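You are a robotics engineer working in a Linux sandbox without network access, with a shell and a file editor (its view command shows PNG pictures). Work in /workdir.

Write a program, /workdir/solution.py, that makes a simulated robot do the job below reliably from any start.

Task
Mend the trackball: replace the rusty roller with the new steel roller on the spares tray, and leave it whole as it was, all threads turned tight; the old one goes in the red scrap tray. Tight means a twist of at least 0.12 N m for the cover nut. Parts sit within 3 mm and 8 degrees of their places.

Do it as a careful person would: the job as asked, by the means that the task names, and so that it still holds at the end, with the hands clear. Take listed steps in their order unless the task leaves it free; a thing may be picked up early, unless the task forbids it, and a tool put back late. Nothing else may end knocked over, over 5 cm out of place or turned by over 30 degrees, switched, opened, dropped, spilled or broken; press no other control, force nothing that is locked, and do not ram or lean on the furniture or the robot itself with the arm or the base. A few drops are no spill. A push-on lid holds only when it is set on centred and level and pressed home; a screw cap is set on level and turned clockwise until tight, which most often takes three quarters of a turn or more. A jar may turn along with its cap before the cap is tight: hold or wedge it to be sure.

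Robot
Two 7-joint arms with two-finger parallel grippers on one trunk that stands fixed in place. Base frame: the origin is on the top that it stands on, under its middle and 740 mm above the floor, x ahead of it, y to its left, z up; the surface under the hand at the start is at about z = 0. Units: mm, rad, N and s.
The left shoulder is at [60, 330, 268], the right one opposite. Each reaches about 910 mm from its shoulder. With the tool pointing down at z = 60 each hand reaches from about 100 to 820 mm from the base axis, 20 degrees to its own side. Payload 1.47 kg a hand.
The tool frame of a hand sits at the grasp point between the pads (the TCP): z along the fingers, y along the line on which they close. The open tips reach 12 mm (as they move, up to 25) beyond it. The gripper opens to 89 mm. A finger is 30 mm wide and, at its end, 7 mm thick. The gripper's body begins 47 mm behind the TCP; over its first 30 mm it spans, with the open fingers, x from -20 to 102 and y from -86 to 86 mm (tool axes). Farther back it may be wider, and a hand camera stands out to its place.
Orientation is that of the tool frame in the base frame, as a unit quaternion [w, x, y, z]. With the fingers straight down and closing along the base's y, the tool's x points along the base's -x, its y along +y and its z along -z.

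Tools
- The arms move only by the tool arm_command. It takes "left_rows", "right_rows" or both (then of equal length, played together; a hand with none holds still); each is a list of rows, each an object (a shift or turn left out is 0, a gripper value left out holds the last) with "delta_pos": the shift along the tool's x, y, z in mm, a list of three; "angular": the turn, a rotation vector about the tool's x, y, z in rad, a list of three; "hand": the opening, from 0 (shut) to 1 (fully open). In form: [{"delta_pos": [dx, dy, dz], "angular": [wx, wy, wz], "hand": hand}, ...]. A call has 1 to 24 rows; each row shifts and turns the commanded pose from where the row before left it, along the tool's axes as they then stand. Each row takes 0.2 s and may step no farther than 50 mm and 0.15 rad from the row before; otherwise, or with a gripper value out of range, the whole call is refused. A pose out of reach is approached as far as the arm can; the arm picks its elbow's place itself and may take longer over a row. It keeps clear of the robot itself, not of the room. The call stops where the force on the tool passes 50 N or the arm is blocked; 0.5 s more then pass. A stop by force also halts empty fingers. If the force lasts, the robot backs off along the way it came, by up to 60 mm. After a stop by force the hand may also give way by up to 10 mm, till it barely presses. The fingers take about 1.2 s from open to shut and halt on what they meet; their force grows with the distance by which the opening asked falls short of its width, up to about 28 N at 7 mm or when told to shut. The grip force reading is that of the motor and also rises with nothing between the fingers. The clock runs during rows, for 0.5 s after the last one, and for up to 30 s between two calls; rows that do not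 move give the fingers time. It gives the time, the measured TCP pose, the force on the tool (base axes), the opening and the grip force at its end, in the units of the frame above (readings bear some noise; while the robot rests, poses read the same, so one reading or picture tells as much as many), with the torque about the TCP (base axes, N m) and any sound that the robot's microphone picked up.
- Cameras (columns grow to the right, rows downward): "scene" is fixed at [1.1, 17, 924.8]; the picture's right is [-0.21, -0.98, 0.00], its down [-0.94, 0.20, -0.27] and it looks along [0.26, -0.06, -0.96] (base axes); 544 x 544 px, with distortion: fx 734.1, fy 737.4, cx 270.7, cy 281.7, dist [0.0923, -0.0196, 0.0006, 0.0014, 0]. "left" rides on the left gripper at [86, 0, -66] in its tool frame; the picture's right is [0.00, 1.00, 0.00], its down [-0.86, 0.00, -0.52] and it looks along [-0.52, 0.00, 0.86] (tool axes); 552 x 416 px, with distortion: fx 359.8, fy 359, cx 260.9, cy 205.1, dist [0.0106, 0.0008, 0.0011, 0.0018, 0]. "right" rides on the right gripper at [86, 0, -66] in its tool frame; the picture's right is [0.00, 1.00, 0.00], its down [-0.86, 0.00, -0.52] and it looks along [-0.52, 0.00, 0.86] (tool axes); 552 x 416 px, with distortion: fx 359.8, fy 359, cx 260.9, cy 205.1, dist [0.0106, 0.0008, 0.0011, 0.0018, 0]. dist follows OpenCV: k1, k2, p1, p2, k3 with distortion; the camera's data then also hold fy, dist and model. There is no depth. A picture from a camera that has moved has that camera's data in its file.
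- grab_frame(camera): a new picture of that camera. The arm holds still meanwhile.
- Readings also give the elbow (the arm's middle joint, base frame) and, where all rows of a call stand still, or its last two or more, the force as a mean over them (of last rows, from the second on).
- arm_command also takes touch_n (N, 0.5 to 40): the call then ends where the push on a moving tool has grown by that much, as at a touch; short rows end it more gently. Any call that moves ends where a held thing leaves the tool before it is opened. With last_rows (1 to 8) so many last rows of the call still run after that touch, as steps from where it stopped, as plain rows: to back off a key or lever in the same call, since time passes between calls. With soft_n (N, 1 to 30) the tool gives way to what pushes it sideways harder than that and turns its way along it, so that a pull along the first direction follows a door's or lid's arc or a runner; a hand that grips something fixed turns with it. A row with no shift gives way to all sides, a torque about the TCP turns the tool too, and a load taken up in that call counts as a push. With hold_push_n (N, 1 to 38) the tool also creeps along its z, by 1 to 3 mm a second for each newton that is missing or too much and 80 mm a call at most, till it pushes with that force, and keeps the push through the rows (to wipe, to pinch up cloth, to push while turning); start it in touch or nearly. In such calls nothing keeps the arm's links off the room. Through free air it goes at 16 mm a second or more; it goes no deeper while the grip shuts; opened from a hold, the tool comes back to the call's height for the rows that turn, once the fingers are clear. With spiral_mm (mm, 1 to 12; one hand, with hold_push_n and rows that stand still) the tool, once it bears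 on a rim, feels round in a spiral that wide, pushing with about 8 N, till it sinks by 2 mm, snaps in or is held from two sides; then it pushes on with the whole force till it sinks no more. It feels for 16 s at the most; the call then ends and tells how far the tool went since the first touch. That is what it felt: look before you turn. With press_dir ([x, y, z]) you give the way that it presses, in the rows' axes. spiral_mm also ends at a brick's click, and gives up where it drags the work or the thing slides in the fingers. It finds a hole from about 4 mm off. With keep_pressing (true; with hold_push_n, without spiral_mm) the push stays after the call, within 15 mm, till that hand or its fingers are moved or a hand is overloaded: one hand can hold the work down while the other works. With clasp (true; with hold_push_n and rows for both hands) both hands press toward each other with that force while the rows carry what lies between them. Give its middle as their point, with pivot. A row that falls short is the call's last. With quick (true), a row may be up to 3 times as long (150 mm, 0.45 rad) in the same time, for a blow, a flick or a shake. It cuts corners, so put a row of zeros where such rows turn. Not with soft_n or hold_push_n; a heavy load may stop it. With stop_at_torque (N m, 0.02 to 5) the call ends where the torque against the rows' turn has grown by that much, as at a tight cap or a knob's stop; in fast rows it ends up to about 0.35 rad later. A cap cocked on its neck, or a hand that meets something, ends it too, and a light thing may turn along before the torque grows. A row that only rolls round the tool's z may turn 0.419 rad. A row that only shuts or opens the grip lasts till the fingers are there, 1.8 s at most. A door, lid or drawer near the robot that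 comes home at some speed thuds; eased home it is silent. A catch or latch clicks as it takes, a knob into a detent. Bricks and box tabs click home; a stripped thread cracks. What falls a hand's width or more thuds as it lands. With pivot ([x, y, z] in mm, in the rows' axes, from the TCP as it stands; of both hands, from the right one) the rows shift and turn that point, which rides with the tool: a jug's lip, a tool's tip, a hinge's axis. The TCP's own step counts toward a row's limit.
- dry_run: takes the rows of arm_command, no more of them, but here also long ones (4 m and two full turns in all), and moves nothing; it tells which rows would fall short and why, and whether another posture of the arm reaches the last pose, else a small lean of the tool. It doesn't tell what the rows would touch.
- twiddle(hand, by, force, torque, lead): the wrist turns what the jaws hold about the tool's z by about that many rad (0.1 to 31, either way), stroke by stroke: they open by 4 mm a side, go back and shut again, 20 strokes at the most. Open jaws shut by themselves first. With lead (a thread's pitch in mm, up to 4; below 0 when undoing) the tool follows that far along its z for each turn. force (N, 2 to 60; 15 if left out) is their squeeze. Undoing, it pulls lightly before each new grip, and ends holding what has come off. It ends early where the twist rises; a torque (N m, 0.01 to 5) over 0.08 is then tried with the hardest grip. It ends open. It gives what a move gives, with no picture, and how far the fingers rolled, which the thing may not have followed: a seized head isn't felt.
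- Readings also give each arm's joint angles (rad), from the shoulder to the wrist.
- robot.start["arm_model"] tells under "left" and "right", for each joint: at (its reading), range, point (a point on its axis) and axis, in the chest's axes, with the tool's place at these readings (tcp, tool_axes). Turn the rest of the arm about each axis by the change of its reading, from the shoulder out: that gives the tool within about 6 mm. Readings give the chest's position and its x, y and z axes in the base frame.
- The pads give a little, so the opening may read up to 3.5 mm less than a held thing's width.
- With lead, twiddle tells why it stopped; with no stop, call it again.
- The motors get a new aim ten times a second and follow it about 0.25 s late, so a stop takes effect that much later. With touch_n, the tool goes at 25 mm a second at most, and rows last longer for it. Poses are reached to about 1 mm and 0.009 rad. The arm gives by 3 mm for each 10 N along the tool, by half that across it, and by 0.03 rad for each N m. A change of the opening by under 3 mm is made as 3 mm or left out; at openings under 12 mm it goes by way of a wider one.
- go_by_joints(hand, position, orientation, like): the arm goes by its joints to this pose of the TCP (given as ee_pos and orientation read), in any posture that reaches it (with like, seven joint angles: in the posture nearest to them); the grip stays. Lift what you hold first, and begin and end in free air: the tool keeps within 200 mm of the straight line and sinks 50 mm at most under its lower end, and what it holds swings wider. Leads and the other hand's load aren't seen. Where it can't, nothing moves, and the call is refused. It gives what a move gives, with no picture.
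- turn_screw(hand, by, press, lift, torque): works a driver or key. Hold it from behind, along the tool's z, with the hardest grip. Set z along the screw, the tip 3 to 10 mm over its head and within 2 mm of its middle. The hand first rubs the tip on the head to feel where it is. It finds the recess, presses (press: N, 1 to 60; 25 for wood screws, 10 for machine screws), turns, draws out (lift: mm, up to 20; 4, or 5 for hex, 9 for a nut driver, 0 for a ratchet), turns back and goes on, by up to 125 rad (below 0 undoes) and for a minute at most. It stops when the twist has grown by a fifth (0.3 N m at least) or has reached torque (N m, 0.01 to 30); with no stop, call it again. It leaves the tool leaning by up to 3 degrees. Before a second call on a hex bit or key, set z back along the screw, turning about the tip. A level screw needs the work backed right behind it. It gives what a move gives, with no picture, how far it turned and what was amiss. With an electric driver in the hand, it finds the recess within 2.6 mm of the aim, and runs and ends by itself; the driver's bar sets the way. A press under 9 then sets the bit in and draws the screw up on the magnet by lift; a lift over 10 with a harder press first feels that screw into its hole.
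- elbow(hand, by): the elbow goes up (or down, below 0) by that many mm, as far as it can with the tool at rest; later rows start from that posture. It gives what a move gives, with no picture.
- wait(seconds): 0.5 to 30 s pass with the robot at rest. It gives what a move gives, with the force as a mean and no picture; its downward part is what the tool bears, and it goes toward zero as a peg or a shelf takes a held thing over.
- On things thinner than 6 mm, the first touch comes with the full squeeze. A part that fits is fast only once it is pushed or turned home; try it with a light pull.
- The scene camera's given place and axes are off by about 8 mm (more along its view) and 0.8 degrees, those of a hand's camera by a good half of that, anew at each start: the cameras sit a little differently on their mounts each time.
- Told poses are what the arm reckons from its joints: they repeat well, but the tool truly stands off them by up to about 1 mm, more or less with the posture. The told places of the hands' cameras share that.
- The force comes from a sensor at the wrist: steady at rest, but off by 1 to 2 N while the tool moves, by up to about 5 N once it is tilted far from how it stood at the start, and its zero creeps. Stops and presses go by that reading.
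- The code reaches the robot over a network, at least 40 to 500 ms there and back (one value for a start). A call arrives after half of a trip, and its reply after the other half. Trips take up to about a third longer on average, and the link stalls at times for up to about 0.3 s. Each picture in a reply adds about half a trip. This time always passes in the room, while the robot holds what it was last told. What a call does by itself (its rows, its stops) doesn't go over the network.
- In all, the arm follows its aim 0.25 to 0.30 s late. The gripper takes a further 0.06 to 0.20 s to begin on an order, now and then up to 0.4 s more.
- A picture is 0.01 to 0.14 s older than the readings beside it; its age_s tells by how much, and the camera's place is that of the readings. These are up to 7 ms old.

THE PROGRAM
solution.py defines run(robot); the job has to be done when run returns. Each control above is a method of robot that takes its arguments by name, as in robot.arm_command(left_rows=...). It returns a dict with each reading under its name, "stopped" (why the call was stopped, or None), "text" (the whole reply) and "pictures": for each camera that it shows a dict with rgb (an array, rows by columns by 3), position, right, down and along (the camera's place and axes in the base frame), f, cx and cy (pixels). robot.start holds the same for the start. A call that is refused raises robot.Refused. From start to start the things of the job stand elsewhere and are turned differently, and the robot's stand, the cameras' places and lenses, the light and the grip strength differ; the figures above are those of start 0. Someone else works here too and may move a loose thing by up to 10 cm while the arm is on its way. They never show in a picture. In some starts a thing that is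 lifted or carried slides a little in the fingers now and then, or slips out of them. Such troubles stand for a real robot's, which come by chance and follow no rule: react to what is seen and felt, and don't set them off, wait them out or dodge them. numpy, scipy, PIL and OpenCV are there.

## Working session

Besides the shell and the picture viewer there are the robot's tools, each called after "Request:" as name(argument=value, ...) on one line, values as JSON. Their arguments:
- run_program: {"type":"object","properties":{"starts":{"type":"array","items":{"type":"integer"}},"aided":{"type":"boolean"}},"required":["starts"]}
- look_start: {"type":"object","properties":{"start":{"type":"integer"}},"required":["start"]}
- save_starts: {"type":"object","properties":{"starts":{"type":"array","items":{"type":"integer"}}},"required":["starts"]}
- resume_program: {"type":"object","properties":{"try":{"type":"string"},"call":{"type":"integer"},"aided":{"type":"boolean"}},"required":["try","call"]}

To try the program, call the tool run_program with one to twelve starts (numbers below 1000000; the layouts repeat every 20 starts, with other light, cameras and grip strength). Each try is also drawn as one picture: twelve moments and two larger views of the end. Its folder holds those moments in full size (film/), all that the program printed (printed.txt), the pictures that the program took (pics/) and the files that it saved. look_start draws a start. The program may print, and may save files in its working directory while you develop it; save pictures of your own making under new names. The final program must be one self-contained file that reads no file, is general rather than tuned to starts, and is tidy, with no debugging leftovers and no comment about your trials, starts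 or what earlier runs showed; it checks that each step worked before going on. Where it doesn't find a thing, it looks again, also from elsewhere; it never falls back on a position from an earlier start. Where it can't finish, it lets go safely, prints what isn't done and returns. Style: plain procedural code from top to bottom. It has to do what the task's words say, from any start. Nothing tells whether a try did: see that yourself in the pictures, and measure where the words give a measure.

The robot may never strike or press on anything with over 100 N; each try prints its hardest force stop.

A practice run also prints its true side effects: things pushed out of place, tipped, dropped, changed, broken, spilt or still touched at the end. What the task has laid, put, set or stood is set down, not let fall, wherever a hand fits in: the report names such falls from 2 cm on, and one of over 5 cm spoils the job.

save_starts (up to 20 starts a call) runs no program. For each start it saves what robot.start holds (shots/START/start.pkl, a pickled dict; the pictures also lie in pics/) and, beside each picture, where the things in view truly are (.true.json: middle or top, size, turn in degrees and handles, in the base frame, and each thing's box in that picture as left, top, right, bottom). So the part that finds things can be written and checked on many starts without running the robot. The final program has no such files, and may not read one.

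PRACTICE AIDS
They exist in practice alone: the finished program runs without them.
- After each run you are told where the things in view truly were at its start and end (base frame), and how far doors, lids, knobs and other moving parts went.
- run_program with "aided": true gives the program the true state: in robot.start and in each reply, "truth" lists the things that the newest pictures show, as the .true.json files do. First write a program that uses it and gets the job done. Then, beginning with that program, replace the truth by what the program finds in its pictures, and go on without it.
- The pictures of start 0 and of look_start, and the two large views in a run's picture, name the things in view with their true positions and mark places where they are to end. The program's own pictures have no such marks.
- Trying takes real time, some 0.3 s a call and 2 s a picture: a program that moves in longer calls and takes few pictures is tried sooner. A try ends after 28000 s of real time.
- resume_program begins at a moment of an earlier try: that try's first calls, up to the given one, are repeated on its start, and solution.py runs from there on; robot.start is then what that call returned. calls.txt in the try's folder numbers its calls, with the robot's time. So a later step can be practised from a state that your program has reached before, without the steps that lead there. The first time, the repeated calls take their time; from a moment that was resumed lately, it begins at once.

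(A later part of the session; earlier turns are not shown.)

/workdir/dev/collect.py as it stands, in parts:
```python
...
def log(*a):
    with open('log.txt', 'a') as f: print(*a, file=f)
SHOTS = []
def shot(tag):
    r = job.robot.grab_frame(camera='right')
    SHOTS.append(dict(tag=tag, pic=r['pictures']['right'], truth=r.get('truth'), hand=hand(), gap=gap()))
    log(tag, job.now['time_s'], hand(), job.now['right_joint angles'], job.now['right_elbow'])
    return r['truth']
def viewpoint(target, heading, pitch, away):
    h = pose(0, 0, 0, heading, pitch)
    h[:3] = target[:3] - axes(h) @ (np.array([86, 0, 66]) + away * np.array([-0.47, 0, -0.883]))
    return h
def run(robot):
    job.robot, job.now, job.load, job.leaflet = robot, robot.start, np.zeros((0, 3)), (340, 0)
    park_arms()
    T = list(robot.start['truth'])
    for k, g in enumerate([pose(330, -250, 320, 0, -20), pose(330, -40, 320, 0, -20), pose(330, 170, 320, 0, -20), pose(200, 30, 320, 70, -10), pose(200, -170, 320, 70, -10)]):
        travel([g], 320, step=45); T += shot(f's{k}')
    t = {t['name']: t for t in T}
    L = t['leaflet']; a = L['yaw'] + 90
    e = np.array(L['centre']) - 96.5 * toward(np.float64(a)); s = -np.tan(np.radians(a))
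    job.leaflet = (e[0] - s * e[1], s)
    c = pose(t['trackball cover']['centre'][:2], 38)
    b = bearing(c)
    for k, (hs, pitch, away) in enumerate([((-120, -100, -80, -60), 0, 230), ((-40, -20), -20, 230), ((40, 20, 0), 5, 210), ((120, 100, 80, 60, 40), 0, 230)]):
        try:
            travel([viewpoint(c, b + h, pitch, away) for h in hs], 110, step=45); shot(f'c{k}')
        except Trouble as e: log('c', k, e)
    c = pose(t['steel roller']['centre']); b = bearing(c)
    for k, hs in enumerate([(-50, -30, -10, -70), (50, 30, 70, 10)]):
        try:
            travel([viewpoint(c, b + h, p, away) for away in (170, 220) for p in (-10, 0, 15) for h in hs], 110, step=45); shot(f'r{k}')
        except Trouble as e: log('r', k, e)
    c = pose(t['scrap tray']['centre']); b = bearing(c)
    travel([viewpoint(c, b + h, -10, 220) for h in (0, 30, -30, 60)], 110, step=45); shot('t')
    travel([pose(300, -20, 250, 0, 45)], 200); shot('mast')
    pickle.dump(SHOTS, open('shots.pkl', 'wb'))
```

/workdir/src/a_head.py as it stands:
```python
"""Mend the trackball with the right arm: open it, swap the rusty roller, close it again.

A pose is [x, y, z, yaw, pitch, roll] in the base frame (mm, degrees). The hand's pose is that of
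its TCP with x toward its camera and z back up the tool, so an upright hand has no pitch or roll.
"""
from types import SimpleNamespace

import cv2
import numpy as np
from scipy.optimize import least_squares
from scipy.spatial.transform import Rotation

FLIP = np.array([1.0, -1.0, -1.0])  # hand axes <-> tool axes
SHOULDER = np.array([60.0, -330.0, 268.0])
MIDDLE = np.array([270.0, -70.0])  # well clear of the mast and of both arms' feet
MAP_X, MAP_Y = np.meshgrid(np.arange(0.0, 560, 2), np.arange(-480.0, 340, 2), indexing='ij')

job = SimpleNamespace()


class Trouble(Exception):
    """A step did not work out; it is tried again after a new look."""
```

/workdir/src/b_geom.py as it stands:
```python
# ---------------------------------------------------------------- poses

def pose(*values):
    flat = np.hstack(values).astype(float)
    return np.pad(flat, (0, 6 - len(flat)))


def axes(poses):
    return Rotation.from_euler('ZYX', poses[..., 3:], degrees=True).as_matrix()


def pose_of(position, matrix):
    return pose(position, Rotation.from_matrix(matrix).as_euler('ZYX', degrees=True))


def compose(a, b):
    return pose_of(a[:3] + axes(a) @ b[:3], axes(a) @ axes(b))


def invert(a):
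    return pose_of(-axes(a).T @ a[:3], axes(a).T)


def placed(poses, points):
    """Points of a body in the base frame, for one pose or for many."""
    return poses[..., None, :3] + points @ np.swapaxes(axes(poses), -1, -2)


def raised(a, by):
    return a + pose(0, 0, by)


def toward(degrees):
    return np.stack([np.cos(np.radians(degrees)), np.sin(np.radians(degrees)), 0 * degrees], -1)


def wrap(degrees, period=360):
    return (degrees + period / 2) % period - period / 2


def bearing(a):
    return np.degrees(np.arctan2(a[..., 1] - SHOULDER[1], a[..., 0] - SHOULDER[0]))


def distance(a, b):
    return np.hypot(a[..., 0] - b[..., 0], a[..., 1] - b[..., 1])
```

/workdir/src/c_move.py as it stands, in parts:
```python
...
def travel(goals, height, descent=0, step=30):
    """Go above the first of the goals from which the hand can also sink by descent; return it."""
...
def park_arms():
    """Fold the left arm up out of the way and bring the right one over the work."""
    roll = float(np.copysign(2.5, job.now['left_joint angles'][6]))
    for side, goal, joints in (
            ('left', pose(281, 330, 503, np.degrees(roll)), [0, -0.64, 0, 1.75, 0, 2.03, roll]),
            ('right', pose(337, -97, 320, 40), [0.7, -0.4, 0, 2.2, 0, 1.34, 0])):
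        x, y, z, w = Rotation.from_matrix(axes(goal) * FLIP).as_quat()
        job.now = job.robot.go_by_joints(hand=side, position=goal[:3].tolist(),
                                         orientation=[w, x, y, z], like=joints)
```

View /tmp/m.png

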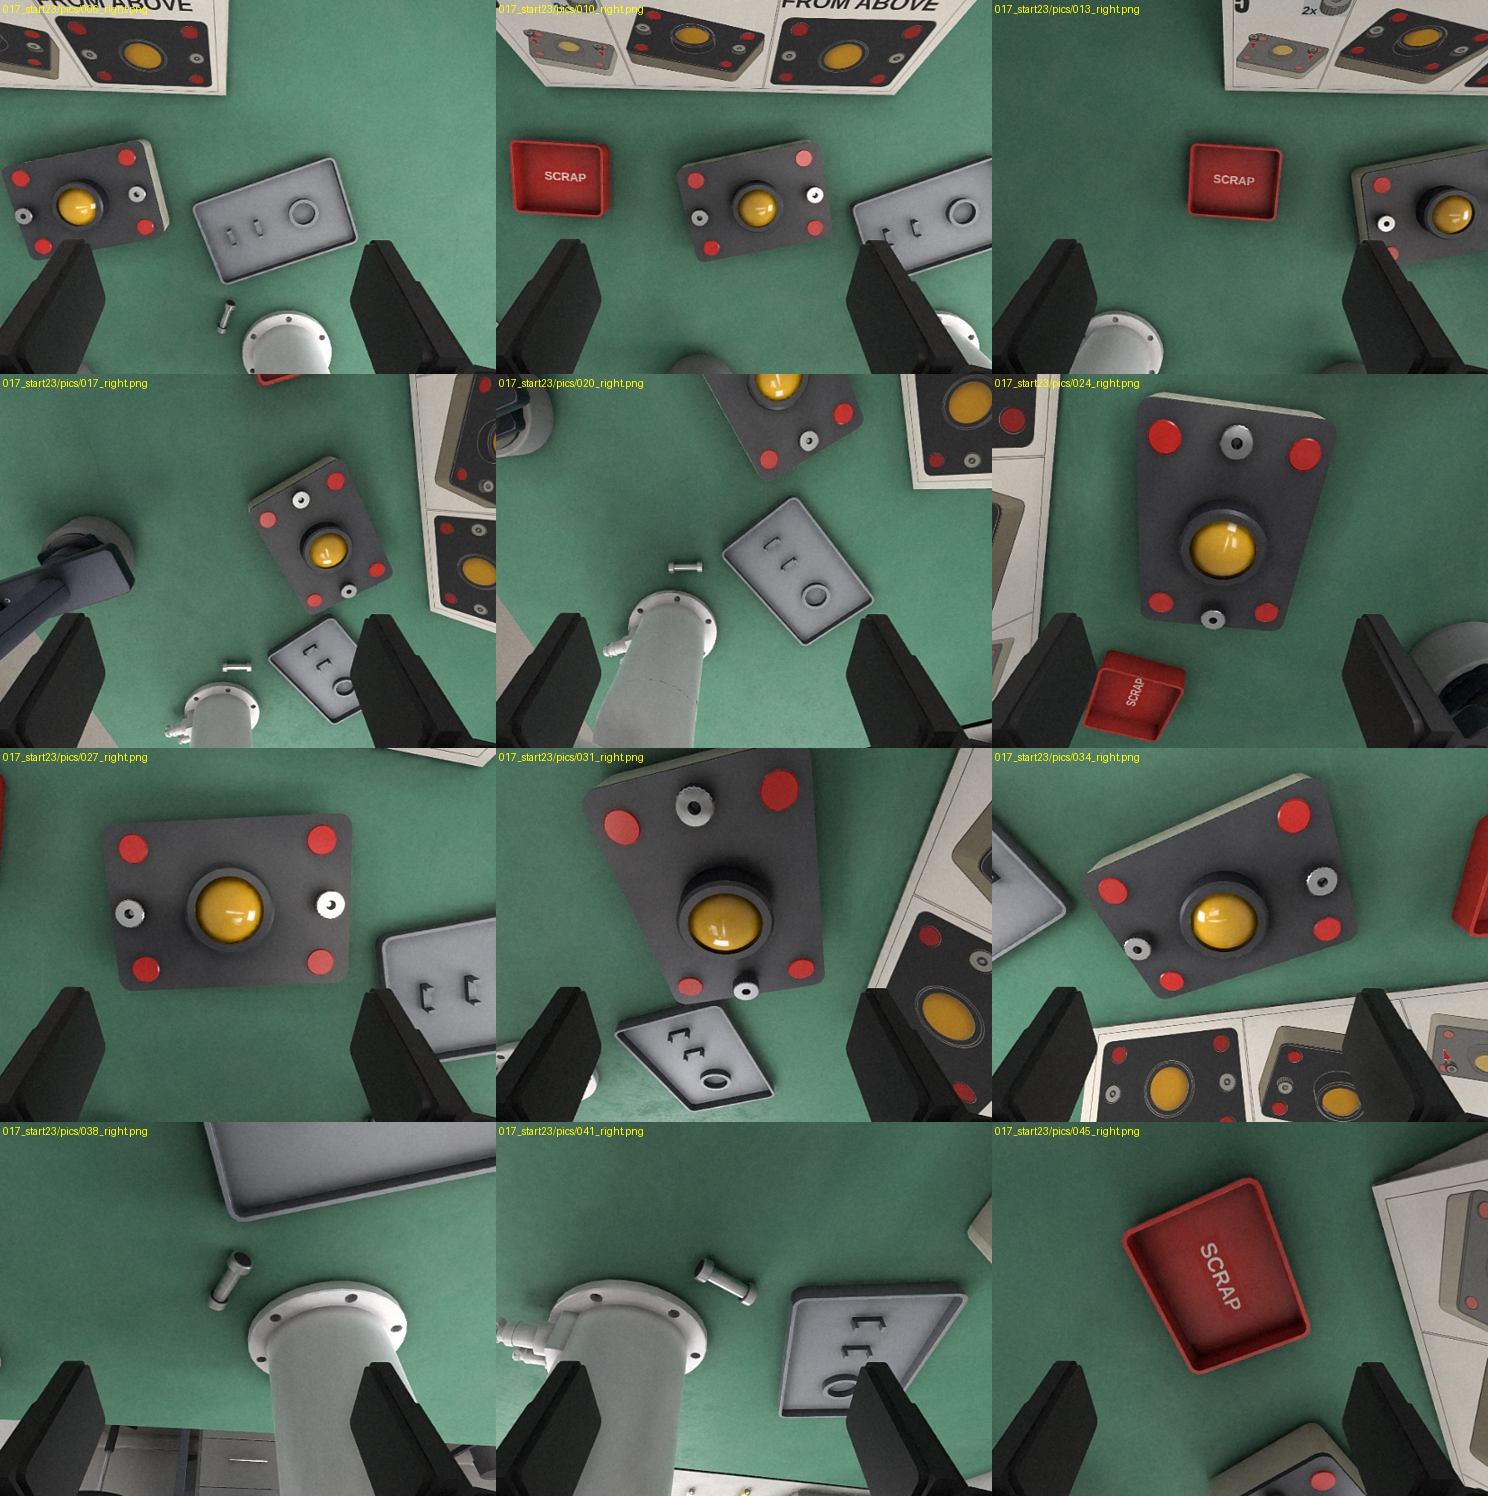

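```bash
cd /workdir && sed -i 's/pose(281, 330, 503,/pose(276, 330, 509,/' src/c_move.py && python - <<'E'
s=open('dev/collect.py').read()
i=s.index('def run(robot)')
s=s[:i]+'''def run(robot):
    try: run2(robot)
    except Exception as e:
        import traceback; log(traceback.format_exc()); print('FAILED', repr(e))
    pickle.dump(SHOTS, open('shots.pkl', 'wb'))
def run2(robot):
    job.robot, job.now, job.load, job.leaflet = robot, robot.start, np.zeros((0, 3)), (340, 0)
    park_arms()
    log(job.now['left_ee_pos'], job.now['left_joint angles'], job.now['stopped'])
    T = list(robot.start['truth'])
    for k, g in enumerate([pose(330, 130, 320, 0, -20), pose(330, -70, 320, 0, -20), pose(330, -270, 320, 0, -20), pose(200, -170, 320, 70, -10)]):
        travel([g], 320, step=45); T += shot(f's{k}')
    t = {t['name']: t for t in T}
    L = t['leaflet']; a = L['yaw'] + 90
    e = np.array(L['centre']) - 96.5 * toward(np.float64(a)); s = -np.tan(np.radians(a))
    job.leaflet = (e[0] - s * e[1], s)
    c = pose(t['trackball cover']['centre'][:2], 38)
    b = bearing(c)
    for k, (hs, pitch, away) in enumerate([((120, 100, 80, 60, 40), 0, 230), ((40, 20, 0), 5, 210), ((-40, -20), -20, 230), ((-120, -100, -80, -60), 0, 230)]):
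        try:
            travel([viewpoint(c, b + h, pitch, away) for h in hs], 110, step=45); shot(f'c{k}')
        except Trouble as e: log('c', k, e)
    c = pose(t['steel roller']['centre']); b = bearing(c)
    for k, hs in enumerate([(-50, -30, -10, -70), (50, 30, 70, 10)]):
        try:
            travel([viewpoint(c, b + h, p, away) for away in (170, 220) for p in (-10, 0, 15) for h in hs], 110, step=45); shot(f'r{k}')
        except Trouble as e: log('r', k, e)
    c = pose(t['scrap tray']['centre']); b = bearing(c)
    travel([viewpoint(c, b + h, -10, 220) for h in (0, 30, -30, 60)], 110, step=45); shot('t')
'''
open('dev/collect.py','w').write(s)
E
cat src/a_head.py src/b_geom.py src/c_move.py dev/collect.py > solution.py
```

```text
(no output)
```

Request:
run_program(starts=[20,21,22,23,24,25,26,27,28,29], aided=true)

```text
start 20: the program ran to its end; ended at 60 s after 36 calls; force stops 0; side effects: none; picture: runs/018_start20/film.png
truly, at the start (base frame, mm): trackball case middle [248.0, -97.0, 22.0], turned -106.0 degrees; steel roller middle [100.0, -177.0, 8.0], turned 139.0 degrees; ball middle [248.0, -97.0, 41.0], turned -106.0 degrees; trackball cover middle [248.0, -97.0, 46.0], turned -106.0 degrees; cover nut middle [266.0, -32.0, 44.0], turned -106.0 degrees; cover nut middle [230.0, -163.0, 44.0], turned -106.0 degrees; red scrap tray top [323.0, 87.0, 4.0], turned 86.0 degrees; leaflet middle [506.0, -133.0, 133.0], turned -84.0 degrees; spares tray middle [224.0, -320.0, 8.0], turned -84.0 degrees; scrap tray middle [323.0, 87.0, 12.0], turned -94.0 degrees
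truly, at the end (base frame, mm): trackball case middle [248.0, -97.0, 22.0], turned -106.0 degrees; steel roller middle [100.0, -177.0, 8.0], turned 139.0 degrees; ball middle [248.0, -97.0, 41.0], turned -106.0 degrees; trackball cover middle [248.0, -97.0, 46.0], turned -106.0 degrees; cover nut middle [266.0, -32.0, 44.0], turned -106.0 degrees; cover nut middle [230.0, -163.0, 44.0], turned -106.0 degrees; red scrap tray top [323.0, 87.0, 4.0], turned 86.0 degrees; scrap tray middle [323.0, 87.0, 12.0], turned -94.0 degrees; leaflet middle [506.0, -133.0, 133.0], turned -84.0 degrees; spares tray middle [224.0, -320.0, 8.0], turned -84.0 degrees

start 21: the program ran to its end; ended at 43 s after 35 calls; force stops 0; side effects: none; picture: runs/018_start21/film.png
truly, at the start (base frame, mm): trackball case middle [218.0, -97.0, 22.0], turned -98.0 degrees; steel roller middle [391.0, -211.0, 8.0], turned -105.0 degrees; ball middle [218.0, -97.0, 41.0], turned -98.0 degrees; trackball cover middle [218.0, -97.0, 46.0], turned -98.0 degrees; cover nut middle [228.0, -30.0, 44.0], turned -98.0 degrees; cover nut middle [208.0, -164.0, 44.0], turned -98.0 degrees; red scrap tray top [388.0, 94.0, 4.0], turned 88.0 degrees; scrap tray middle [388.0, 94.0, 12.0], turned -92.0 degrees; leaflet middle [560.0, -81.0, 133.0], turned -90.0 degrees; spares tray middle [260.0, -380.0, 8.0], turned -73.0 degrees
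truly, at the end (base frame, mm): trackball case middle [218.0, -97.0, 22.0], turned -98.0 degrees; steel roller middle [391.0, -211.0, 8.0], turned -105.0 degrees; ball middle [218.0, -97.0, 41.0], turned -98.0 degrees; trackball cover middle [218.0, -97.0, 46.0], turned -98.0 degrees; cover nut middle [228.0, -30.0, 44.0], turned -98.0 degrees; cover nut middle [208.0, -164.0, 44.0], turned -98.0 degrees; red scrap tray top [388.0, 94.0, 4.0], turned 88.0 degrees; scrap tray middle [388.0, 94.0, 12.0], turned -92.0 degrees; leaflet middle [560.0, -81.0, 133.0], turned -90.0 degrees

start 22: the program ran to its end; ended at 48 s after 35 calls; force stops 0; side effects: none; picture: runs/018_start22/film.png
truly, at the start (base frame, mm): trackball case middle [277.0, -134.0, 22.0], turned -40.0 degrees; steel roller middle [356.0, -302.0, 8.0], turned 65.0 degrees; ball middle [277.0, -134.0, 41.0], turned -40.0 degrees; trackball cover middle [277.0, -134.0, 46.0], turned -40.0 degrees; cover nut middle [226.0, -90.0, 44.0], turned -40.0 degrees; cover nut middle [329.0, -178.0, 44.0], turned -40.0 degrees; red scrap tray top [363.0, 119.0, 4.0], turned 74.0 degrees; scrap tray middle [363.0, 119.0, 12.0], turned -106.0 degrees; leaflet middle [556.0, -125.0, 133.0], turned -95.0 degrees
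truly, at the end (base frame, mm): trackball case middle [277.0, -134.0, 22.0], turned -40.0 degrees; steel roller middle [356.0, -302.0, 8.0], turned 65.0 degrees; ball middle [277.0, -134.0, 41.0], turned -40.0 degrees; trackball cover middle [277.0, -134.0, 46.0], turned -40.0 degrees; cover nut middle [226.0, -90.0, 44.0], turned -40.0 degrees; cover nut middle [329.0, -178.0, 44.0], turned -40.0 degrees; red scrap tray top [363.0, 119.0, 4.0], turned 74.0 degrees; scrap tray middle [363.0, 119.0, 12.0], turned -106.0 degrees; leaflet middle [556.0, -125.0, 133.0], turned -95.0 degrees

start 23: the program ran to its end; ended at 45 s after 35 calls; force stops 0; side effects: none; picture: runs/018_start23/film.png
truly, at the start (base frame, mm): trackball case middle [285.0, -74.0, 22.0], turned -78.0 degrees; steel roller middle [116.0, -243.0, 8.0], turned -18.0 degrees; ball middle [285.0, -74.0, 41.0], turned -78.0 degrees; trackball cover middle [285.0, -74.0, 46.0], turned -78.0 degrees; cover nut middle [271.0, -7.0, 44.0], turned -78.0 degrees; cover nut middle [299.0, -141.0, 44.0], turned -78.0 degrees; red scrap tray top [312.0, 167.0, 4.0], turned 86.0 degrees; leaflet middle [514.0, -33.0, 133.0], turned -91.0 degrees; scrap tray middle [312.0, 167.0, 12.0], turned -94.0 degrees; spares tray middle [253.0, -307.0, 8.0], turned -70.0 degrees
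truly, at the end (base frame, mm): trackball case middle [285.0, -74.0, 22.0], turned -78.0 degrees; steel roller middle [116.0, -243.0, 8.0], turned -18.0 degrees; ball middle [285.0, -74.0, 41.0], turned -78.0 degrees; trackball cover middle [285.0, -74.0, 46.0], turned -78.0 degrees; cover nut middle [271.0, -7.0, 44.0], turned -78.0 degrees; cover nut middle [299.0, -141.0, 44.0], turned -78.0 degrees; red scrap tray top [312.0, 167.0, 4.0], turned 86.0 degrees; scrap tray middle [312.0, 167.0, 12.0], turned -94.0 degrees; leaflet middle [514.0, -33.0, 133.0], turned -91.0 degrees

start 24: the program ran to its end; ended at 40 s after 35 calls; force stops 0; side effects: none; picture: runs/018_start24/film.png
truly, at the start (base frame, mm): trackball case middle [171.0, -20.0, 22.0], turned -89.0 degrees; steel roller middle [306.0, 24.0, 8.0], turned -8.0 degrees; ball middle [171.0, -20.0, 41.0], turned -89.0 degrees; trackball cover middle [171.0, -20.0, 46.0], turned -89.0 degrees; cover nut middle [170.0, 48.0, 44.0], turned -89.0 degrees; cover nut middle [172.0, -88.0, 44.0], turned -89.0 degrees; red scrap tray top [347.0, 129.0, 4.0], turned 120.0 degrees; scrap tray middle [347.0, 129.0, 12.0], turned -60.0 degrees; leaflet middle [553.0, -59.0, 133.0], turned -94.0 degrees; spares tray middle [239.0, -323.0, 8.0], turned -91.0 degrees
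truly, at the end (base frame, mm): trackball case middle [171.0, -20.0, 22.0], turned -89.0 degrees; steel roller middle [306.0, 24.0, 8.0], turned -8.0 degrees; ball middle [171.0, -20.0, 41.0], turned -89.0 degrees; trackball cover middle [171.0, -20.0, 46.0], turned -89.0 degrees; cover nut middle [170.0, 48.0, 44.0], turned -89.0 degrees; cover nut middle [172.0, -88.0, 44.0], turned -89.0 degrees; red scrap tray top [347.0, 129.0, 4.0], turned 120.0 degrees; scrap tray middle [347.0, 129.0, 12.0], turned -60.0 degrees; leaflet middle [553.0, -59.0, 133.0], turned -94.0 degrees

start 25: the program ran to its end; ended at 50 s after 35 calls; force stops 0; side effects: none; picture: runs/018_start25/film.png
truly, at the start (base frame, mm): trackball case middle [314.0, -99.0, 22.0], turned -124.0 degrees; steel roller middle [342.0, -307.0, 15.0], turned 39.0 degrees; ball middle [314.0, -99.0, 41.0], turned -124.0 degrees; trackball cover middle [314.0, -99.0, 46.0], turned -124.0 degrees; cover nut middle [352.0, -43.0, 44.0], turned -124.0 degrees; cover nut middle [275.0, -155.0, 44.0], turned -124.0 degrees; red scrap tray top [373.0, 94.0, 4.0], turned 73.0 degrees; scrap tray middle [373.0, 94.0, 12.0], turned -107.0 degrees; leaflet middle [559.0, -95.0, 133.0], turned -91.0 degrees; spares tray middle [272.0, -339.0, 8.0], turned -93.0 degrees
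truly, at the end (base frame, mm): trackball case middle [314.0, -99.0, 22.0], turned -124.0 degrees; trackball cover middle [314.0, -99.0, 46.0], turned -124.0 degrees; cover nut middle [352.0, -43.0, 44.0], turned -124.0 degrees; red scrap tray top [373.0, 94.0, 4.0], turned 73.0 degrees; scrap tray middle [373.0, 94.0, 12.0], turned -107.0 degrees; leaflet middle [559.0, -95.0, 133.0], turned -91.0 degrees

start 26: the program ran to its end; ended at 43 s after 35 calls; force stops 0; side effects: none; picture: runs/018_start26/film.png
truly, at the start (base frame, mm): trackball case middle [161.0, -51.0, 22.0], turned -65.0 degrees; steel roller middle [356.0, -107.0, 8.0], turned 156.0 degrees; ball middle [161.0, -51.0, 41.0], turned -65.0 degrees; trackball cover middle [161.0, -51.0, 46.0], turned -65.0 degrees; cover nut middle [133.0, 11.0, 44.0], turned -65.0 degrees; cover nut middle [190.0, -113.0, 44.0], turned -65.0 degrees; red scrap tray top [380.0, 104.0, 4.0], turned 94.0 degrees; leaflet middle [558.0, -105.0, 133.0], turned -95.0 degrees; scrap tray middle [380.0, 104.0, 12.0], turned -86.0 degrees; spares tray middle [292.0, -363.0, 8.0], turned -60.0 degrees
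truly, at the end (base frame, mm): trackball case middle [161.0, -51.0, 22.0], turned -65.0 degrees; steel roller middle [356.0, -107.0, 8.0], turned 156.0 degrees; ball middle [161.0, -51.0, 41.0], turned -65.0 degrees; trackball cover middle [161.0, -51.0, 46.0], turned -65.0 degrees; cover nut middle [133.0, 11.0, 44.0], turned -65.0 degrees; cover nut middle [190.0, -113.0, 44.0], turned -65.0 degrees; red scrap tray top [380.0, 104.0, 4.0], turned 94.0 degrees; scrap tray middle [380.0, 104.0, 12.0], turned -86.0 degrees; leaflet middle [558.0, -105.0, 133.0], turned -95.0 degrees

start 27: the program ran to its end; ended at 40 s after 35 calls; force stops 0; side effects: none; picture: runs/018_start27/film.png
truly, at the start (base frame, mm): trackball case middle [188.0, -103.0, 22.0], turned -63.0 degrees; steel roller middle [346.0, -201.0, 8.0], turned 122.0 degrees; ball middle [188.0, -103.0, 41.0], turned -63.0 degrees; trackball cover middle [188.0, -103.0, 46.0], turned -63.0 degrees; cover nut middle [157.0, -43.0, 44.0], turned -63.0 degrees; cover nut middle [219.0, -163.0, 44.0], turned -63.0 degrees; red scrap tray top [313.0, 107.0, 4.0], turned 90.0 degrees; leaflet middle [488.0, -85.0, 133.0], turned -89.0 degrees; scrap tray middle [313.0, 107.0, 12.0], turned -90.0 degrees; spares tray middle [228.0, -353.0, 8.0], turned -101.0 degrees
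truly, at the end (base frame, mm): trackball case middle [188.0, -103.0, 22.0], turned -63.0 degrees; steel roller middle [346.0, -201.0, 8.0], turned 122.0 degrees; ball middle [188.0, -103.0, 41.0], turned -63.0 degrees; trackball cover middle [188.0, -103.0, 46.0], turned -63.0 degrees; cover nut middle [157.0, -43.0, 44.0], turned -63.0 degrees; cover nut middle [219.0, -163.0, 44.0], turned -63.0 degrees; red scrap tray top [313.0, 107.0, 4.0], turned 90.0 degrees; scrap tray middle [313.0, 107.0, 12.0], turned -90.0 degrees; leaflet middle [488.0, -85.0, 133.0], turned -89.0 degrees

start 28: the program ran to its end; ended at 45 s after 35 calls; force stops 0; side effects: none; picture: runs/018_start28/film.png
truly, at the start (base frame, mm): trackball case middle [155.0, -106.0, 22.0], turned -77.0 degrees; steel roller middle [366.0, -159.0, 8.0], turned -35.0 degrees; ball middle [155.0, -106.0, 41.0], turned -77.0 degrees; trackball cover middle [155.0, -106.0, 46.0], turned -77.0 degrees; cover nut middle [139.0, -40.0, 44.0], turned -77.0 degrees; cover nut middle [170.0, -172.0, 44.0], turned -77.0 degrees; red scrap tray top [368.0, 79.0, 4.0], turned 83.0 degrees; leaflet middle [539.0, -145.0, 133.0], turned -92.0 degrees; scrap tray middle [368.0, 79.0, 12.0], turned -97.0 degrees; spares tray middle [269.0, -369.0, 8.0], turned -82.0 degrees
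truly, at the end (base frame, mm): trackball case middle [155.0, -106.0, 22.0], turned -77.0 degrees; steel roller middle [366.0, -159.0, 8.0], turned -35.0 degrees; ball middle [155.0, -106.0, 41.0], turned -77.0 degrees; trackball cover middle [155.0, -106.0, 46.0], turned -77.0 degrees; cover nut middle [139.0, -40.0, 44.0], turned -77.0 degrees; cover nut middle [170.0, -172.0, 44.0], turned -77.0 degrees; red scrap tray top [368.0, 79.0, 4.0], turned 83.0 degrees; scrap tray middle [368.0, 79.0, 12.0], turned -97.0 degrees; leaflet middle [539.0, -145.0, 133.0], turned -92.0 degrees

start 29: the program ran to its end; ended at 54 s after 35 calls; force stops 0; side effects: none; picture: runs/018_start29/film.png
truly, at the start (base frame, mm): trackball case middle [168.0, -48.0, 22.0], turned -112.0 degrees; steel roller middle [304.0, -277.0, 17.0], turned -157.0 degrees; ball middle [168.0, -48.0, 41.0], turned -112.0 degrees; trackball cover middle [168.0, -48.0, 46.0], turned -112.0 degrees; cover nut middle [194.0, 15.0, 44.0], turned -112.0 degrees; cover nut middle [143.0, -111.0, 44.0], turned -112.0 degrees; red scrap tray top [354.0, 62.0, 4.0], turned 72.0 degrees; leaflet middle [564.0, -106.0, 133.0], turned -92.0 degrees; scrap tray middle [354.0, 62.0, 12.0], turned -108.0 degrees; spares tray middle [258.0, -312.0, 8.0], turned -75.0 degrees
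truly, at the end (base frame, mm): trackball case middle [168.0, -48.0, 22.0], turned -112.0 degrees; steel roller middle [304.0, -277.0, 17.0], turned -157.0 degrees; ball middle [168.0, -48.0, 41.0], turned -112.0 degrees; trackball cover middle [168.0, -48.0, 46.0], turned -112.0 degrees; cover nut middle [194.0, 15.0, 44.0], turned -112.0 degrees; cover nut middle [143.0, -111.0, 44.0], turned -112.0 degrees; red scrap tray top [354.0, 62.0, 4.0], turned 72.0 degrees; scrap tray middle [354.0, 62.0, 12.0], turned -108.0 degrees; leaflet middle [564.0, -106.0, 133.0], turned -92.0 degrees; spares tray middle [258.0, -312.0, 8.0], turned -75.0 degrees
```

Request:
run_program(starts=[30,31,32,33,34,35,36,37,38,39], aided=true)

```text
start 30: the program ran to its end; ended at 55 s after 35 calls; force stops 0; side effects: none; picture: runs/019_start30/film.png
truly, at the start (base frame, mm): trackball case middle [307.0, -36.0, 22.0], turned -102.0 degrees; steel roller middle [159.0, -108.0, 8.0], turned 71.0 degrees; ball middle [307.0, -36.0, 41.0], turned -102.0 degrees; trackball cover middle [307.0, -36.0, 46.0], turned -102.0 degrees; cover nut middle [320.0, 30.0, 44.0], turned -102.0 degrees; cover nut middle [293.0, -103.0, 44.0], turned -102.0 degrees; red scrap tray top [394.0, 163.0, 4.0], turned 88.0 degrees; scrap tray middle [394.0, 163.0, 12.0], turned -92.0 degrees; leaflet middle [565.0, -41.0, 133.0], turned -88.0 degrees; spares tray middle [296.0, -284.0, 8.0], turned -108.0 degrees
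truly, at the end (base frame, mm): trackball case middle [307.0, -36.0, 22.0], turned -102.0 degrees; steel roller middle [159.0, -108.0, 8.0], turned 71.0 degrees; trackball cover middle [307.0, -36.0, 46.0], turned -102.0 degrees; cover nut middle [320.0, 30.0, 44.0], turned -102.0 degrees; red scrap tray top [394.0, 163.0, 4.0], turned 88.0 degrees; scrap tray middle [394.0, 163.0, 12.0], turned -92.0 degrees; leaflet middle [565.0, -41.0, 133.0], turned -88.0 degrees

start 31: the program ran to its end; ended at 49 s after 35 calls; force stops 0; side effects: none; picture: runs/019_start31/film.png
truly, at the start (base frame, mm): trackball case middle [191.0, 77.0, 22.0], turned -34.0 degrees; steel roller middle [238.0, -107.0, 8.0], turned -137.0 degrees; ball middle [191.0, 77.0, 41.0], turned -34.0 degrees; trackball cover middle [191.0, 77.0, 46.0], turned -34.0 degrees; cover nut middle [135.0, 115.0, 44.0], turned -34.0 degrees; cover nut middle [247.0, 38.0, 44.0], turned -34.0 degrees; red scrap tray top [373.0, 175.0, 4.0], turned 88.0 degrees; leaflet middle [552.0, -22.0, 133.0], turned -94.0 degrees; scrap tray middle [373.0, 175.0, 12.0], turned -92.0 degrees
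truly, at the end (base frame, mm): trackball case middle [191.0, 77.0, 22.0], turned -34.0 degrees; steel roller middle [238.0, -107.0, 8.0], turned -137.0 degrees; ball middle [191.0, 77.0, 41.0], turned -34.0 degrees; trackball cover middle [191.0, 77.0, 46.0], turned -34.0 degrees; cover nut middle [135.0, 115.0, 44.0], turned -34.0 degrees; cover nut middle [247.0, 38.0, 44.0], turned -34.0 degrees; red scrap tray top [373.0, 175.0, 4.0], turned 88.0 degrees; scrap tray middle [373.0, 175.0, 12.0], turned -92.0 degrees; leaflet middle [552.0, -22.0, 133.0], turned -94.0 degrees

start 32: the program ran to its end; ended at 44 s after 35 calls; force stops 0; side effects: none; picture: runs/019_start32/film.png
truly, at the start (base frame, mm): trackball case middle [188.0, 103.0, 22.0], turned -134.0 degrees; steel roller middle [243.0, -69.0, 8.0], turned -11.0 degrees; ball middle [188.0, 103.0, 41.0], turned -134.0 degrees; trackball cover middle [188.0, 103.0, 46.0], turned -134.0 degrees; cover nut middle [235.0, 152.0, 44.0], turned -134.0 degrees; cover nut middle [140.0, 54.0, 44.0], turned -134.0 degrees; red scrap tray top [365.0, 181.0, 4.0], turned 89.0 degrees; leaflet middle [535.0, 9.0, 133.0], turned -89.0 degrees; scrap tray middle [365.0, 181.0, 12.0], turned -91.0 degrees; spares tray middle [252.0, -280.0, 8.0], turned -84.0 degrees
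truly, at the end (base frame, mm): trackball case middle [188.0, 103.0, 22.0], turned -134.0 degrees; steel roller middle [243.0, -69.0, 8.0], turned -11.0 degrees; ball middle [188.0, 103.0, 41.0], turned -134.0 degrees; trackball cover middle [188.0, 103.0, 46.0], turned -134.0 degrees; cover nut middle [235.0, 152.0, 44.0], turned -134.0 degrees; cover nut middle [140.0, 54.0, 44.0], turned -134.0 degrees; red scrap tray top [365.0, 181.0, 4.0], turned 89.0 degrees; scrap tray middle [365.0, 181.0, 12.0], turned -91.0 degrees; leaflet middle [535.0, 9.0, 133.0], turned -89.0 degrees

start 33: the program ran to its end; ended at 44 s after 35 calls; force stops 0; side effects: none; picture: runs/019_start33/film.png
truly, at the start (base frame, mm): trackball case middle [213.0, -139.0, 22.0], turned -71.0 degrees; steel roller middle [53.0, -205.0, 8.0], turned -135.0 degrees; ball middle [213.0, -139.0, 41.0], turned -71.0 degrees; trackball cover middle [213.0, -139.0, 46.0], turned -71.0 degrees; cover nut middle [191.0, -75.0, 44.0], turned -71.0 degrees; cover nut middle [235.0, -204.0, 44.0], turned -71.0 degrees; red scrap tray top [259.0, 112.0, 4.0], turned 95.0 degrees; leaflet middle [456.0, -132.0, 133.0], turned -93.0 degrees; spares tray middle [192.0, -361.0, 8.0], turned -89.0 degrees; scrap tray middle [259.0, 112.0, 12.0], turned -85.0 degrees
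truly, at the end (base frame, mm): trackball case middle [213.0, -139.0, 22.0], turned -71.0 degrees; steel roller middle [53.0, -205.0, 8.0], turned -135.0 degrees; ball middle [213.0, -139.0, 41.0], turned -71.0 degrees; trackball cover middle [213.0, -139.0, 46.0], turned -71.0 degrees; cover nut middle [191.0, -75.0, 44.0], turned -71.0 degrees; cover nut middle [235.0, -204.0, 44.0], turned -71.0 degrees; red scrap tray top [259.0, 112.0, 4.0], turned 95.0 degrees; scrap tray middle [259.0, 112.0, 12.0], turned -85.0 degrees; leaflet middle [456.0, -132.0, 133.0], turned -93.0 degrees

start 34: the program ran to its end; ended at 56 s after 35 calls; force stops 0; side effects: none; picture: runs/019_start34/film.png
truly, at the start (base frame, mm): trackball case middle [156.0, -109.0, 22.0], turned -60.0 degrees; steel roller middle [331.0, -125.0, 8.0], turned -10.0 degrees; ball middle [156.0, -109.0, 41.0], turned -60.0 degrees; trackball cover middle [156.0, -109.0, 46.0], turned -60.0 degrees; cover nut middle [122.0, -50.0, 44.0], turned -60.0 degrees; cover nut middle [190.0, -167.0, 44.0], turned -60.0 degrees; red scrap tray top [343.0, 73.0, 4.0], turned 76.0 degrees; leaflet middle [535.0, -152.0, 133.0], turned -92.0 degrees; spares tray middle [295.0, -365.0, 8.0], turned -94.0 degrees; scrap tray middle [343.0, 73.0, 12.0], turned -104.0 degrees
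truly, at the end (base frame, mm): trackball case middle [156.0, -109.0, 22.0], turned -60.0 degrees; steel roller middle [331.0, -125.0, 8.0], turned -10.0 degrees; ball middle [156.0, -109.0, 41.0], turned -60.0 degrees; trackball cover middle [156.0, -109.0, 46.0], turned -60.0 degrees; cover nut middle [122.0, -50.0, 44.0], turned -60.0 degrees; cover nut middle [190.0, -167.0, 44.0], turned -60.0 degrees; red scrap tray top [343.0, 73.0, 4.0], turned 76.0 degrees; scrap tray middle [343.0, 73.0, 12.0], turned -104.0 degrees; leaflet middle [535.0, -152.0, 133.0], turned -92.0 degrees

start 35: the program ran to its end; ended at 51 s after 36 calls; force stops 0; side effects: none; picture: runs/019_start35/film.png
truly, at the start (base frame, mm): trackball case middle [212.0, -104.0, 22.0], turned -137.0 degrees; steel roller middle [57.0, -187.0, 8.0], turned -54.0 degrees; ball middle [212.0, -104.0, 41.0], turned -137.0 degrees; trackball cover middle [212.0, -104.0, 46.0], turned -137.0 degrees; cover nut middle [261.0, -58.0, 44.0], turned -137.0 degrees; cover nut middle [162.0, -151.0, 44.0], turned -137.0 degrees; red scrap tray top [346.0, 125.0, 4.0], turned 90.0 degrees; leaflet middle [537.0, -119.0, 133.0], turned -92.0 degrees; spares tray middle [303.0, -367.0, 8.0], turned -80.0 degrees; scrap tray middle [346.0, 125.0, 12.0], turned -90.0 degrees
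truly, at the end (base frame, mm): trackball case middle [212.0, -104.0, 22.0], turned -137.0 degrees; ball middle [212.0, -104.0, 41.0], turned -137.0 degrees; trackball cover middle [212.0, -104.0, 46.0], turned -137.0 degrees; cover nut middle [162.0, -151.0, 44.0], turned -137.0 degrees; red scrap tray top [346.0, 125.0, 4.0], turned 90.0 degrees; scrap tray middle [346.0, 125.0, 12.0], turned -90.0 degrees; leaflet middle [537.0, -119.0, 133.0], turned -92.0 degrees

start 36: the program ran to its end; ended at 48 s after 35 calls; force stops 0; side effects: none; picture: runs/019_start36/film.png
truly, at the start (base frame, mm): trackball case middle [302.0, -108.0, 22.0], turned -58.0 degrees; steel roller middle [424.0, -259.0, 8.0], turned 132.0 degrees; ball middle [302.0, -108.0, 41.0], turned -58.0 degrees; trackball cover middle [302.0, -108.0, 46.0], turned -58.0 degrees; cover nut middle [266.0, -51.0, 44.0], turned -58.0 degrees; cover nut middle [339.0, -166.0, 44.0], turned -58.0 degrees; red scrap tray top [348.0, 104.0, 4.0], turned 117.0 degrees; scrap tray middle [348.0, 104.0, 12.0], turned -63.0 degrees; leaflet middle [568.0, -144.0, 133.0], turned -87.0 degrees; spares tray middle [245.0, -370.0, 8.0], turned -83.0 degrees
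truly, at the end (base frame, mm): trackball case middle [302.0, -108.0, 22.0], turned -58.0 degrees; steel roller middle [424.0, -259.0, 8.0], turned 132.0 degrees; ball middle [302.0, -108.0, 41.0], turned -58.0 degrees; trackball cover middle [302.0, -108.0, 46.0], turned -58.0 degrees; cover nut middle [266.0, -51.0, 44.0], turned -58.0 degrees; cover nut middle [339.0, -166.0, 44.0], turned -58.0 degrees; red scrap tray top [348.0, 104.0, 4.0], turned 117.0 degrees; scrap tray middle [348.0, 104.0, 12.0], turned -63.0 degrees; leaflet middle [568.0, -144.0, 133.0], turned -87.0 degrees

start 37: the program ran to its end; ended at 45 s after 35 calls; force stops 0; side effects: none; picture: runs/019_start37/film.png
truly, at the start (base frame, mm): trackball case middle [193.0, -116.0, 22.0], turned -123.0 degrees; steel roller middle [331.0, -195.0, 8.0], turned -174.0 degrees; ball middle [193.0, -116.0, 41.0], turned -123.0 degrees; trackball cover middle [193.0, -116.0, 46.0], turned -123.0 degrees; cover nut middle [230.0, -59.0, 44.0], turned -123.0 degrees; cover nut middle [156.0, -173.0, 44.0], turned -123.0 degrees; red scrap tray top [382.0, 46.0, 4.0], turned 107.0 degrees; leaflet middle [571.0, -137.0, 133.0], turned -91.0 degrees; spares tray middle [306.0, -354.0, 8.0], turned -88.0 degrees; scrap tray middle [382.0, 46.0, 12.0], turned -73.0 degrees
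truly, at the end (base frame, mm): trackball case middle [193.0, -116.0, 22.0], turned -123.0 degrees; steel roller middle [331.0, -195.0, 8.0], turned -174.0 degrees; ball middle [193.0, -116.0, 41.0], turned -123.0 degrees; trackball cover middle [193.0, -116.0, 46.0], turned -123.0 degrees; cover nut middle [230.0, -59.0, 44.0], turned -123.0 degrees; cover nut middle [156.0, -173.0, 44.0], turned -123.0 degrees; red scrap tray top [382.0, 46.0, 4.0], turned 107.0 degrees; scrap tray middle [382.0, 46.0, 12.0], turned -73.0 degrees; leaflet middle [571.0, -137.0, 133.0], turned -91.0 degrees; spares tray middle [306.0, -354.0, 8.0], turned -88.0 degrees

start 38: the program ran to its end; ended at 53 s after 35 calls; force stops 0; side effects: none; picture: runs/019_start38/film.png
truly, at the start (base frame, mm): trackball case middle [190.0, -59.0, 22.0], turned -79.0 degrees; steel roller middle [330.0, -195.0, 8.0], turned 53.0 degrees; ball middle [190.0, -59.0, 41.0], turned -79.0 degrees; trackball cover middle [190.0, -59.0, 46.0], turned -79.0 degrees; cover nut middle [177.0, 8.0, 44.0], turned -79.0 degrees; cover nut middle [204.0, -126.0, 44.0], turned -79.0 degrees; red scrap tray top [350.0, 81.0, 4.0], turned 97.0 degrees; leaflet middle [569.0, -148.0, 133.0], turned -88.0 degrees; scrap tray middle [350.0, 81.0, 12.0], turned -83.0 degrees; spares tray middle [277.0, -348.0, 8.0], turned -54.0 degrees
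truly, at the end (base frame, mm): trackball case middle [190.0, -59.0, 22.0], turned -79.0 degrees; steel roller middle [330.0, -195.0, 8.0], turned 53.0 degrees; ball middle [190.0, -59.0, 41.0], turned -79.0 degrees; trackball cover middle [190.0, -59.0, 46.0], turned -79.0 degrees; cover nut middle [177.0, 8.0, 44.0], turned -79.0 degrees; cover nut middle [204.0, -126.0, 44.0], turned -79.0 degrees; red scrap tray top [350.0, 81.0, 4.0], turned 97.0 degrees; scrap tray middle [350.0, 81.0, 12.0], turned -83.0 degrees; leaflet middle [569.0, -148.0, 133.0], turned -88.0 degrees

start 39: the program ran to its end; ended at 44 s after 35 calls; force stops 0; side effects: none; picture: runs/019_start39/film.png
truly, at the start (base frame, mm): trackball case middle [219.0, -92.0, 22.0], turned -86.0 degrees; steel roller middle [173.0, -239.0, 8.0], turned -48.0 degrees; ball middle [219.0, -92.0, 41.0], turned -86.0 degrees; trackball cover middle [219.0, -92.0, 46.0], turned -86.0 degrees; cover nut middle [215.0, -24.0, 44.0], turned -86.0 degrees; cover nut middle [224.0, -160.0, 44.0], turned -86.0 degrees; red scrap tray top [357.0, 51.0, 4.0], turned 88.0 degrees; leaflet middle [552.0, -84.0, 133.0], turned -87.0 degrees; scrap tray middle [357.0, 51.0, 12.0], turned -92.0 degrees; spares tray middle [278.0, -365.0, 8.0], turned -91.0 degrees
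truly, at the end (base frame, mm): trackball case middle [219.0, -92.0, 22.0], turned -86.0 degrees; steel roller middle [173.0, -239.0, 8.0], turned -48.0 degrees; ball middle [219.0, -92.0, 41.0], turned -86.0 degrees; trackball cover middle [219.0, -92.0, 46.0], turned -86.0 degrees; cover nut middle [215.0, -24.0, 44.0], turned -86.0 degrees; cover nut middle [224.0, -160.0, 44.0], turned -86.0 degrees; red scrap tray top [357.0, 51.0, 4.0], turned 88.0 degrees; scrap tray middle [357.0, 51.0, 12.0], turned -92.0 degrees; leaflet middle [552.0, -84.0, 133.0], turned -87.0 degrees; spares tray middle [278.0, -365.0, 8.0], turned -91.0 degrees
```

```bash
cd /workdir && grep -l "no way" runs/018*/log.txt runs/019*/log.txt; python - <<'E'
import pickle, glob, numpy as np, cv2
ims=[]
for d in sorted(glob.glob('runs/018_*')+glob.glob('runs/019_*')):
    S=pickle.load(open(d+'/shots.pkl','rb'))
    s=[x for x in S if x['tag']=='s1'][0]
    p=s['pic']; print(d, p['rgb'].shape, round(p['f']), round(p['fy']), round(p['cx']), round(p['cy']), np.round(p['dist'],3), len(S))
    im=cv2.resize(p['rgb'],(400,300)); cv2.putText(im,d[-2:],(5,20),0,0.7,(255,255,0),2); ims.append(im)
cv2.imwrite('/tmp/m.png', np.vstack([np.hstack(ims[i:i+4]) for i in range(0,20,4)])[...,::-1])
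print(S[0]['truth'][0]); print(S[0]['pic'].keys())
E
```

```text
runs/018_start20 (416, 552, 3) 360 359 261 205 [0.011 0.001 0.001 0.002 0.   ] 11
runs/018_start21 (416, 552, 3) 360 359 261 205 [0.011 0.001 0.001 0.002 0.   ] 11
runs/018_start22 (416, 552, 3) 360 359 261 205 [0.011 0.001 0.001 0.002 0.   ] 11
runs/018_start23 (416, 552, 3) 360 359 261 205 [0.011 0.001 0.001 0.002 0.   ] 11
runs/018_start24 (416, 552, 3) 360 359 261 205 [0.011 0.001 0.001 0.002 0.   ] 11
runs/018_start25 (416, 552, 3) 360 359 261 205 [0.011 0.001 0.001 0.002 0.   ] 11
runs/018_start26 (416, 552, 3) 360 359 261 205 [0.011 0.001 0.001 0.002 0.   ] 11
runs/018_start27 (416, 552, 3) 360 359 261 205 [0.011 0.001 0.001 0.002 0.   ] 11
runs/018_start28 (416, 552, 3) 360 359 261 205 [0.011 0.001 0.001 0.002 0.   ] 11
runs/018_start29 (416, 552, 3) 360 359 261 205 [0.011 0.001 0.001 0.002 0.   ] 11
runs/019_start30 (416, 552, 3) 360 359 261 205 [0.011 0.001 0.001 0.002 0.   ] 11
runs/019_start31 (416, 552, 3) 360 359 261 205 [0.011 0.001 0.001 0.002 0.   ] 11
runs/019_start32 (416, 552, 3) 360 359 261 205 [0.011 0.001 0.001 0.002 0.   ] 11
runs/019_start33 (416, 552, 3) 360 359 261 205 [0.011 0.001 0.001 0.002 0.   ] 11
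runs/019_start34 (416, 552, 3) 360 359 261 205 [0.011 0.001 0.001 0.002 0.   ] 11
runs/019_start35 (416, 552, 3) 360 359 261 205 [0.011 0.001 0.001 0.002 0.   ] 11
runs/019_start36 (416, 552, 3) 360 359 261 205 [0.011 0.001 0.001 0.002 0.   ] 11
runs/019_start37 (416, 552, 3) 360 359 261 205 [0.011 0.001 0.001 0.002 0.   ] 11
runs/019_start38 (416, 552, 3) 360 359 261 205 [0.011 0.001 0.001 0.002 0.   ] 11
runs/019_start39 (416, 552, 3) 360 359 261 205 [0.011 0.001 0.001 0.002 0.   ] 11
{'name': 'trackball case', 'centre': [219.0, -92.0, 22.0], 'size': [170.0, 120.0, 44.0], 'yaw': -86.0, 'tilt': 0, 'foot_top_z': [0.0, 44.0]}
dict_keys(['position', 'right', 'down', 'along', 'f', 'cx', 'cy', 'fy', 'dist', 'model', 'age_s', 'rgb'])
```

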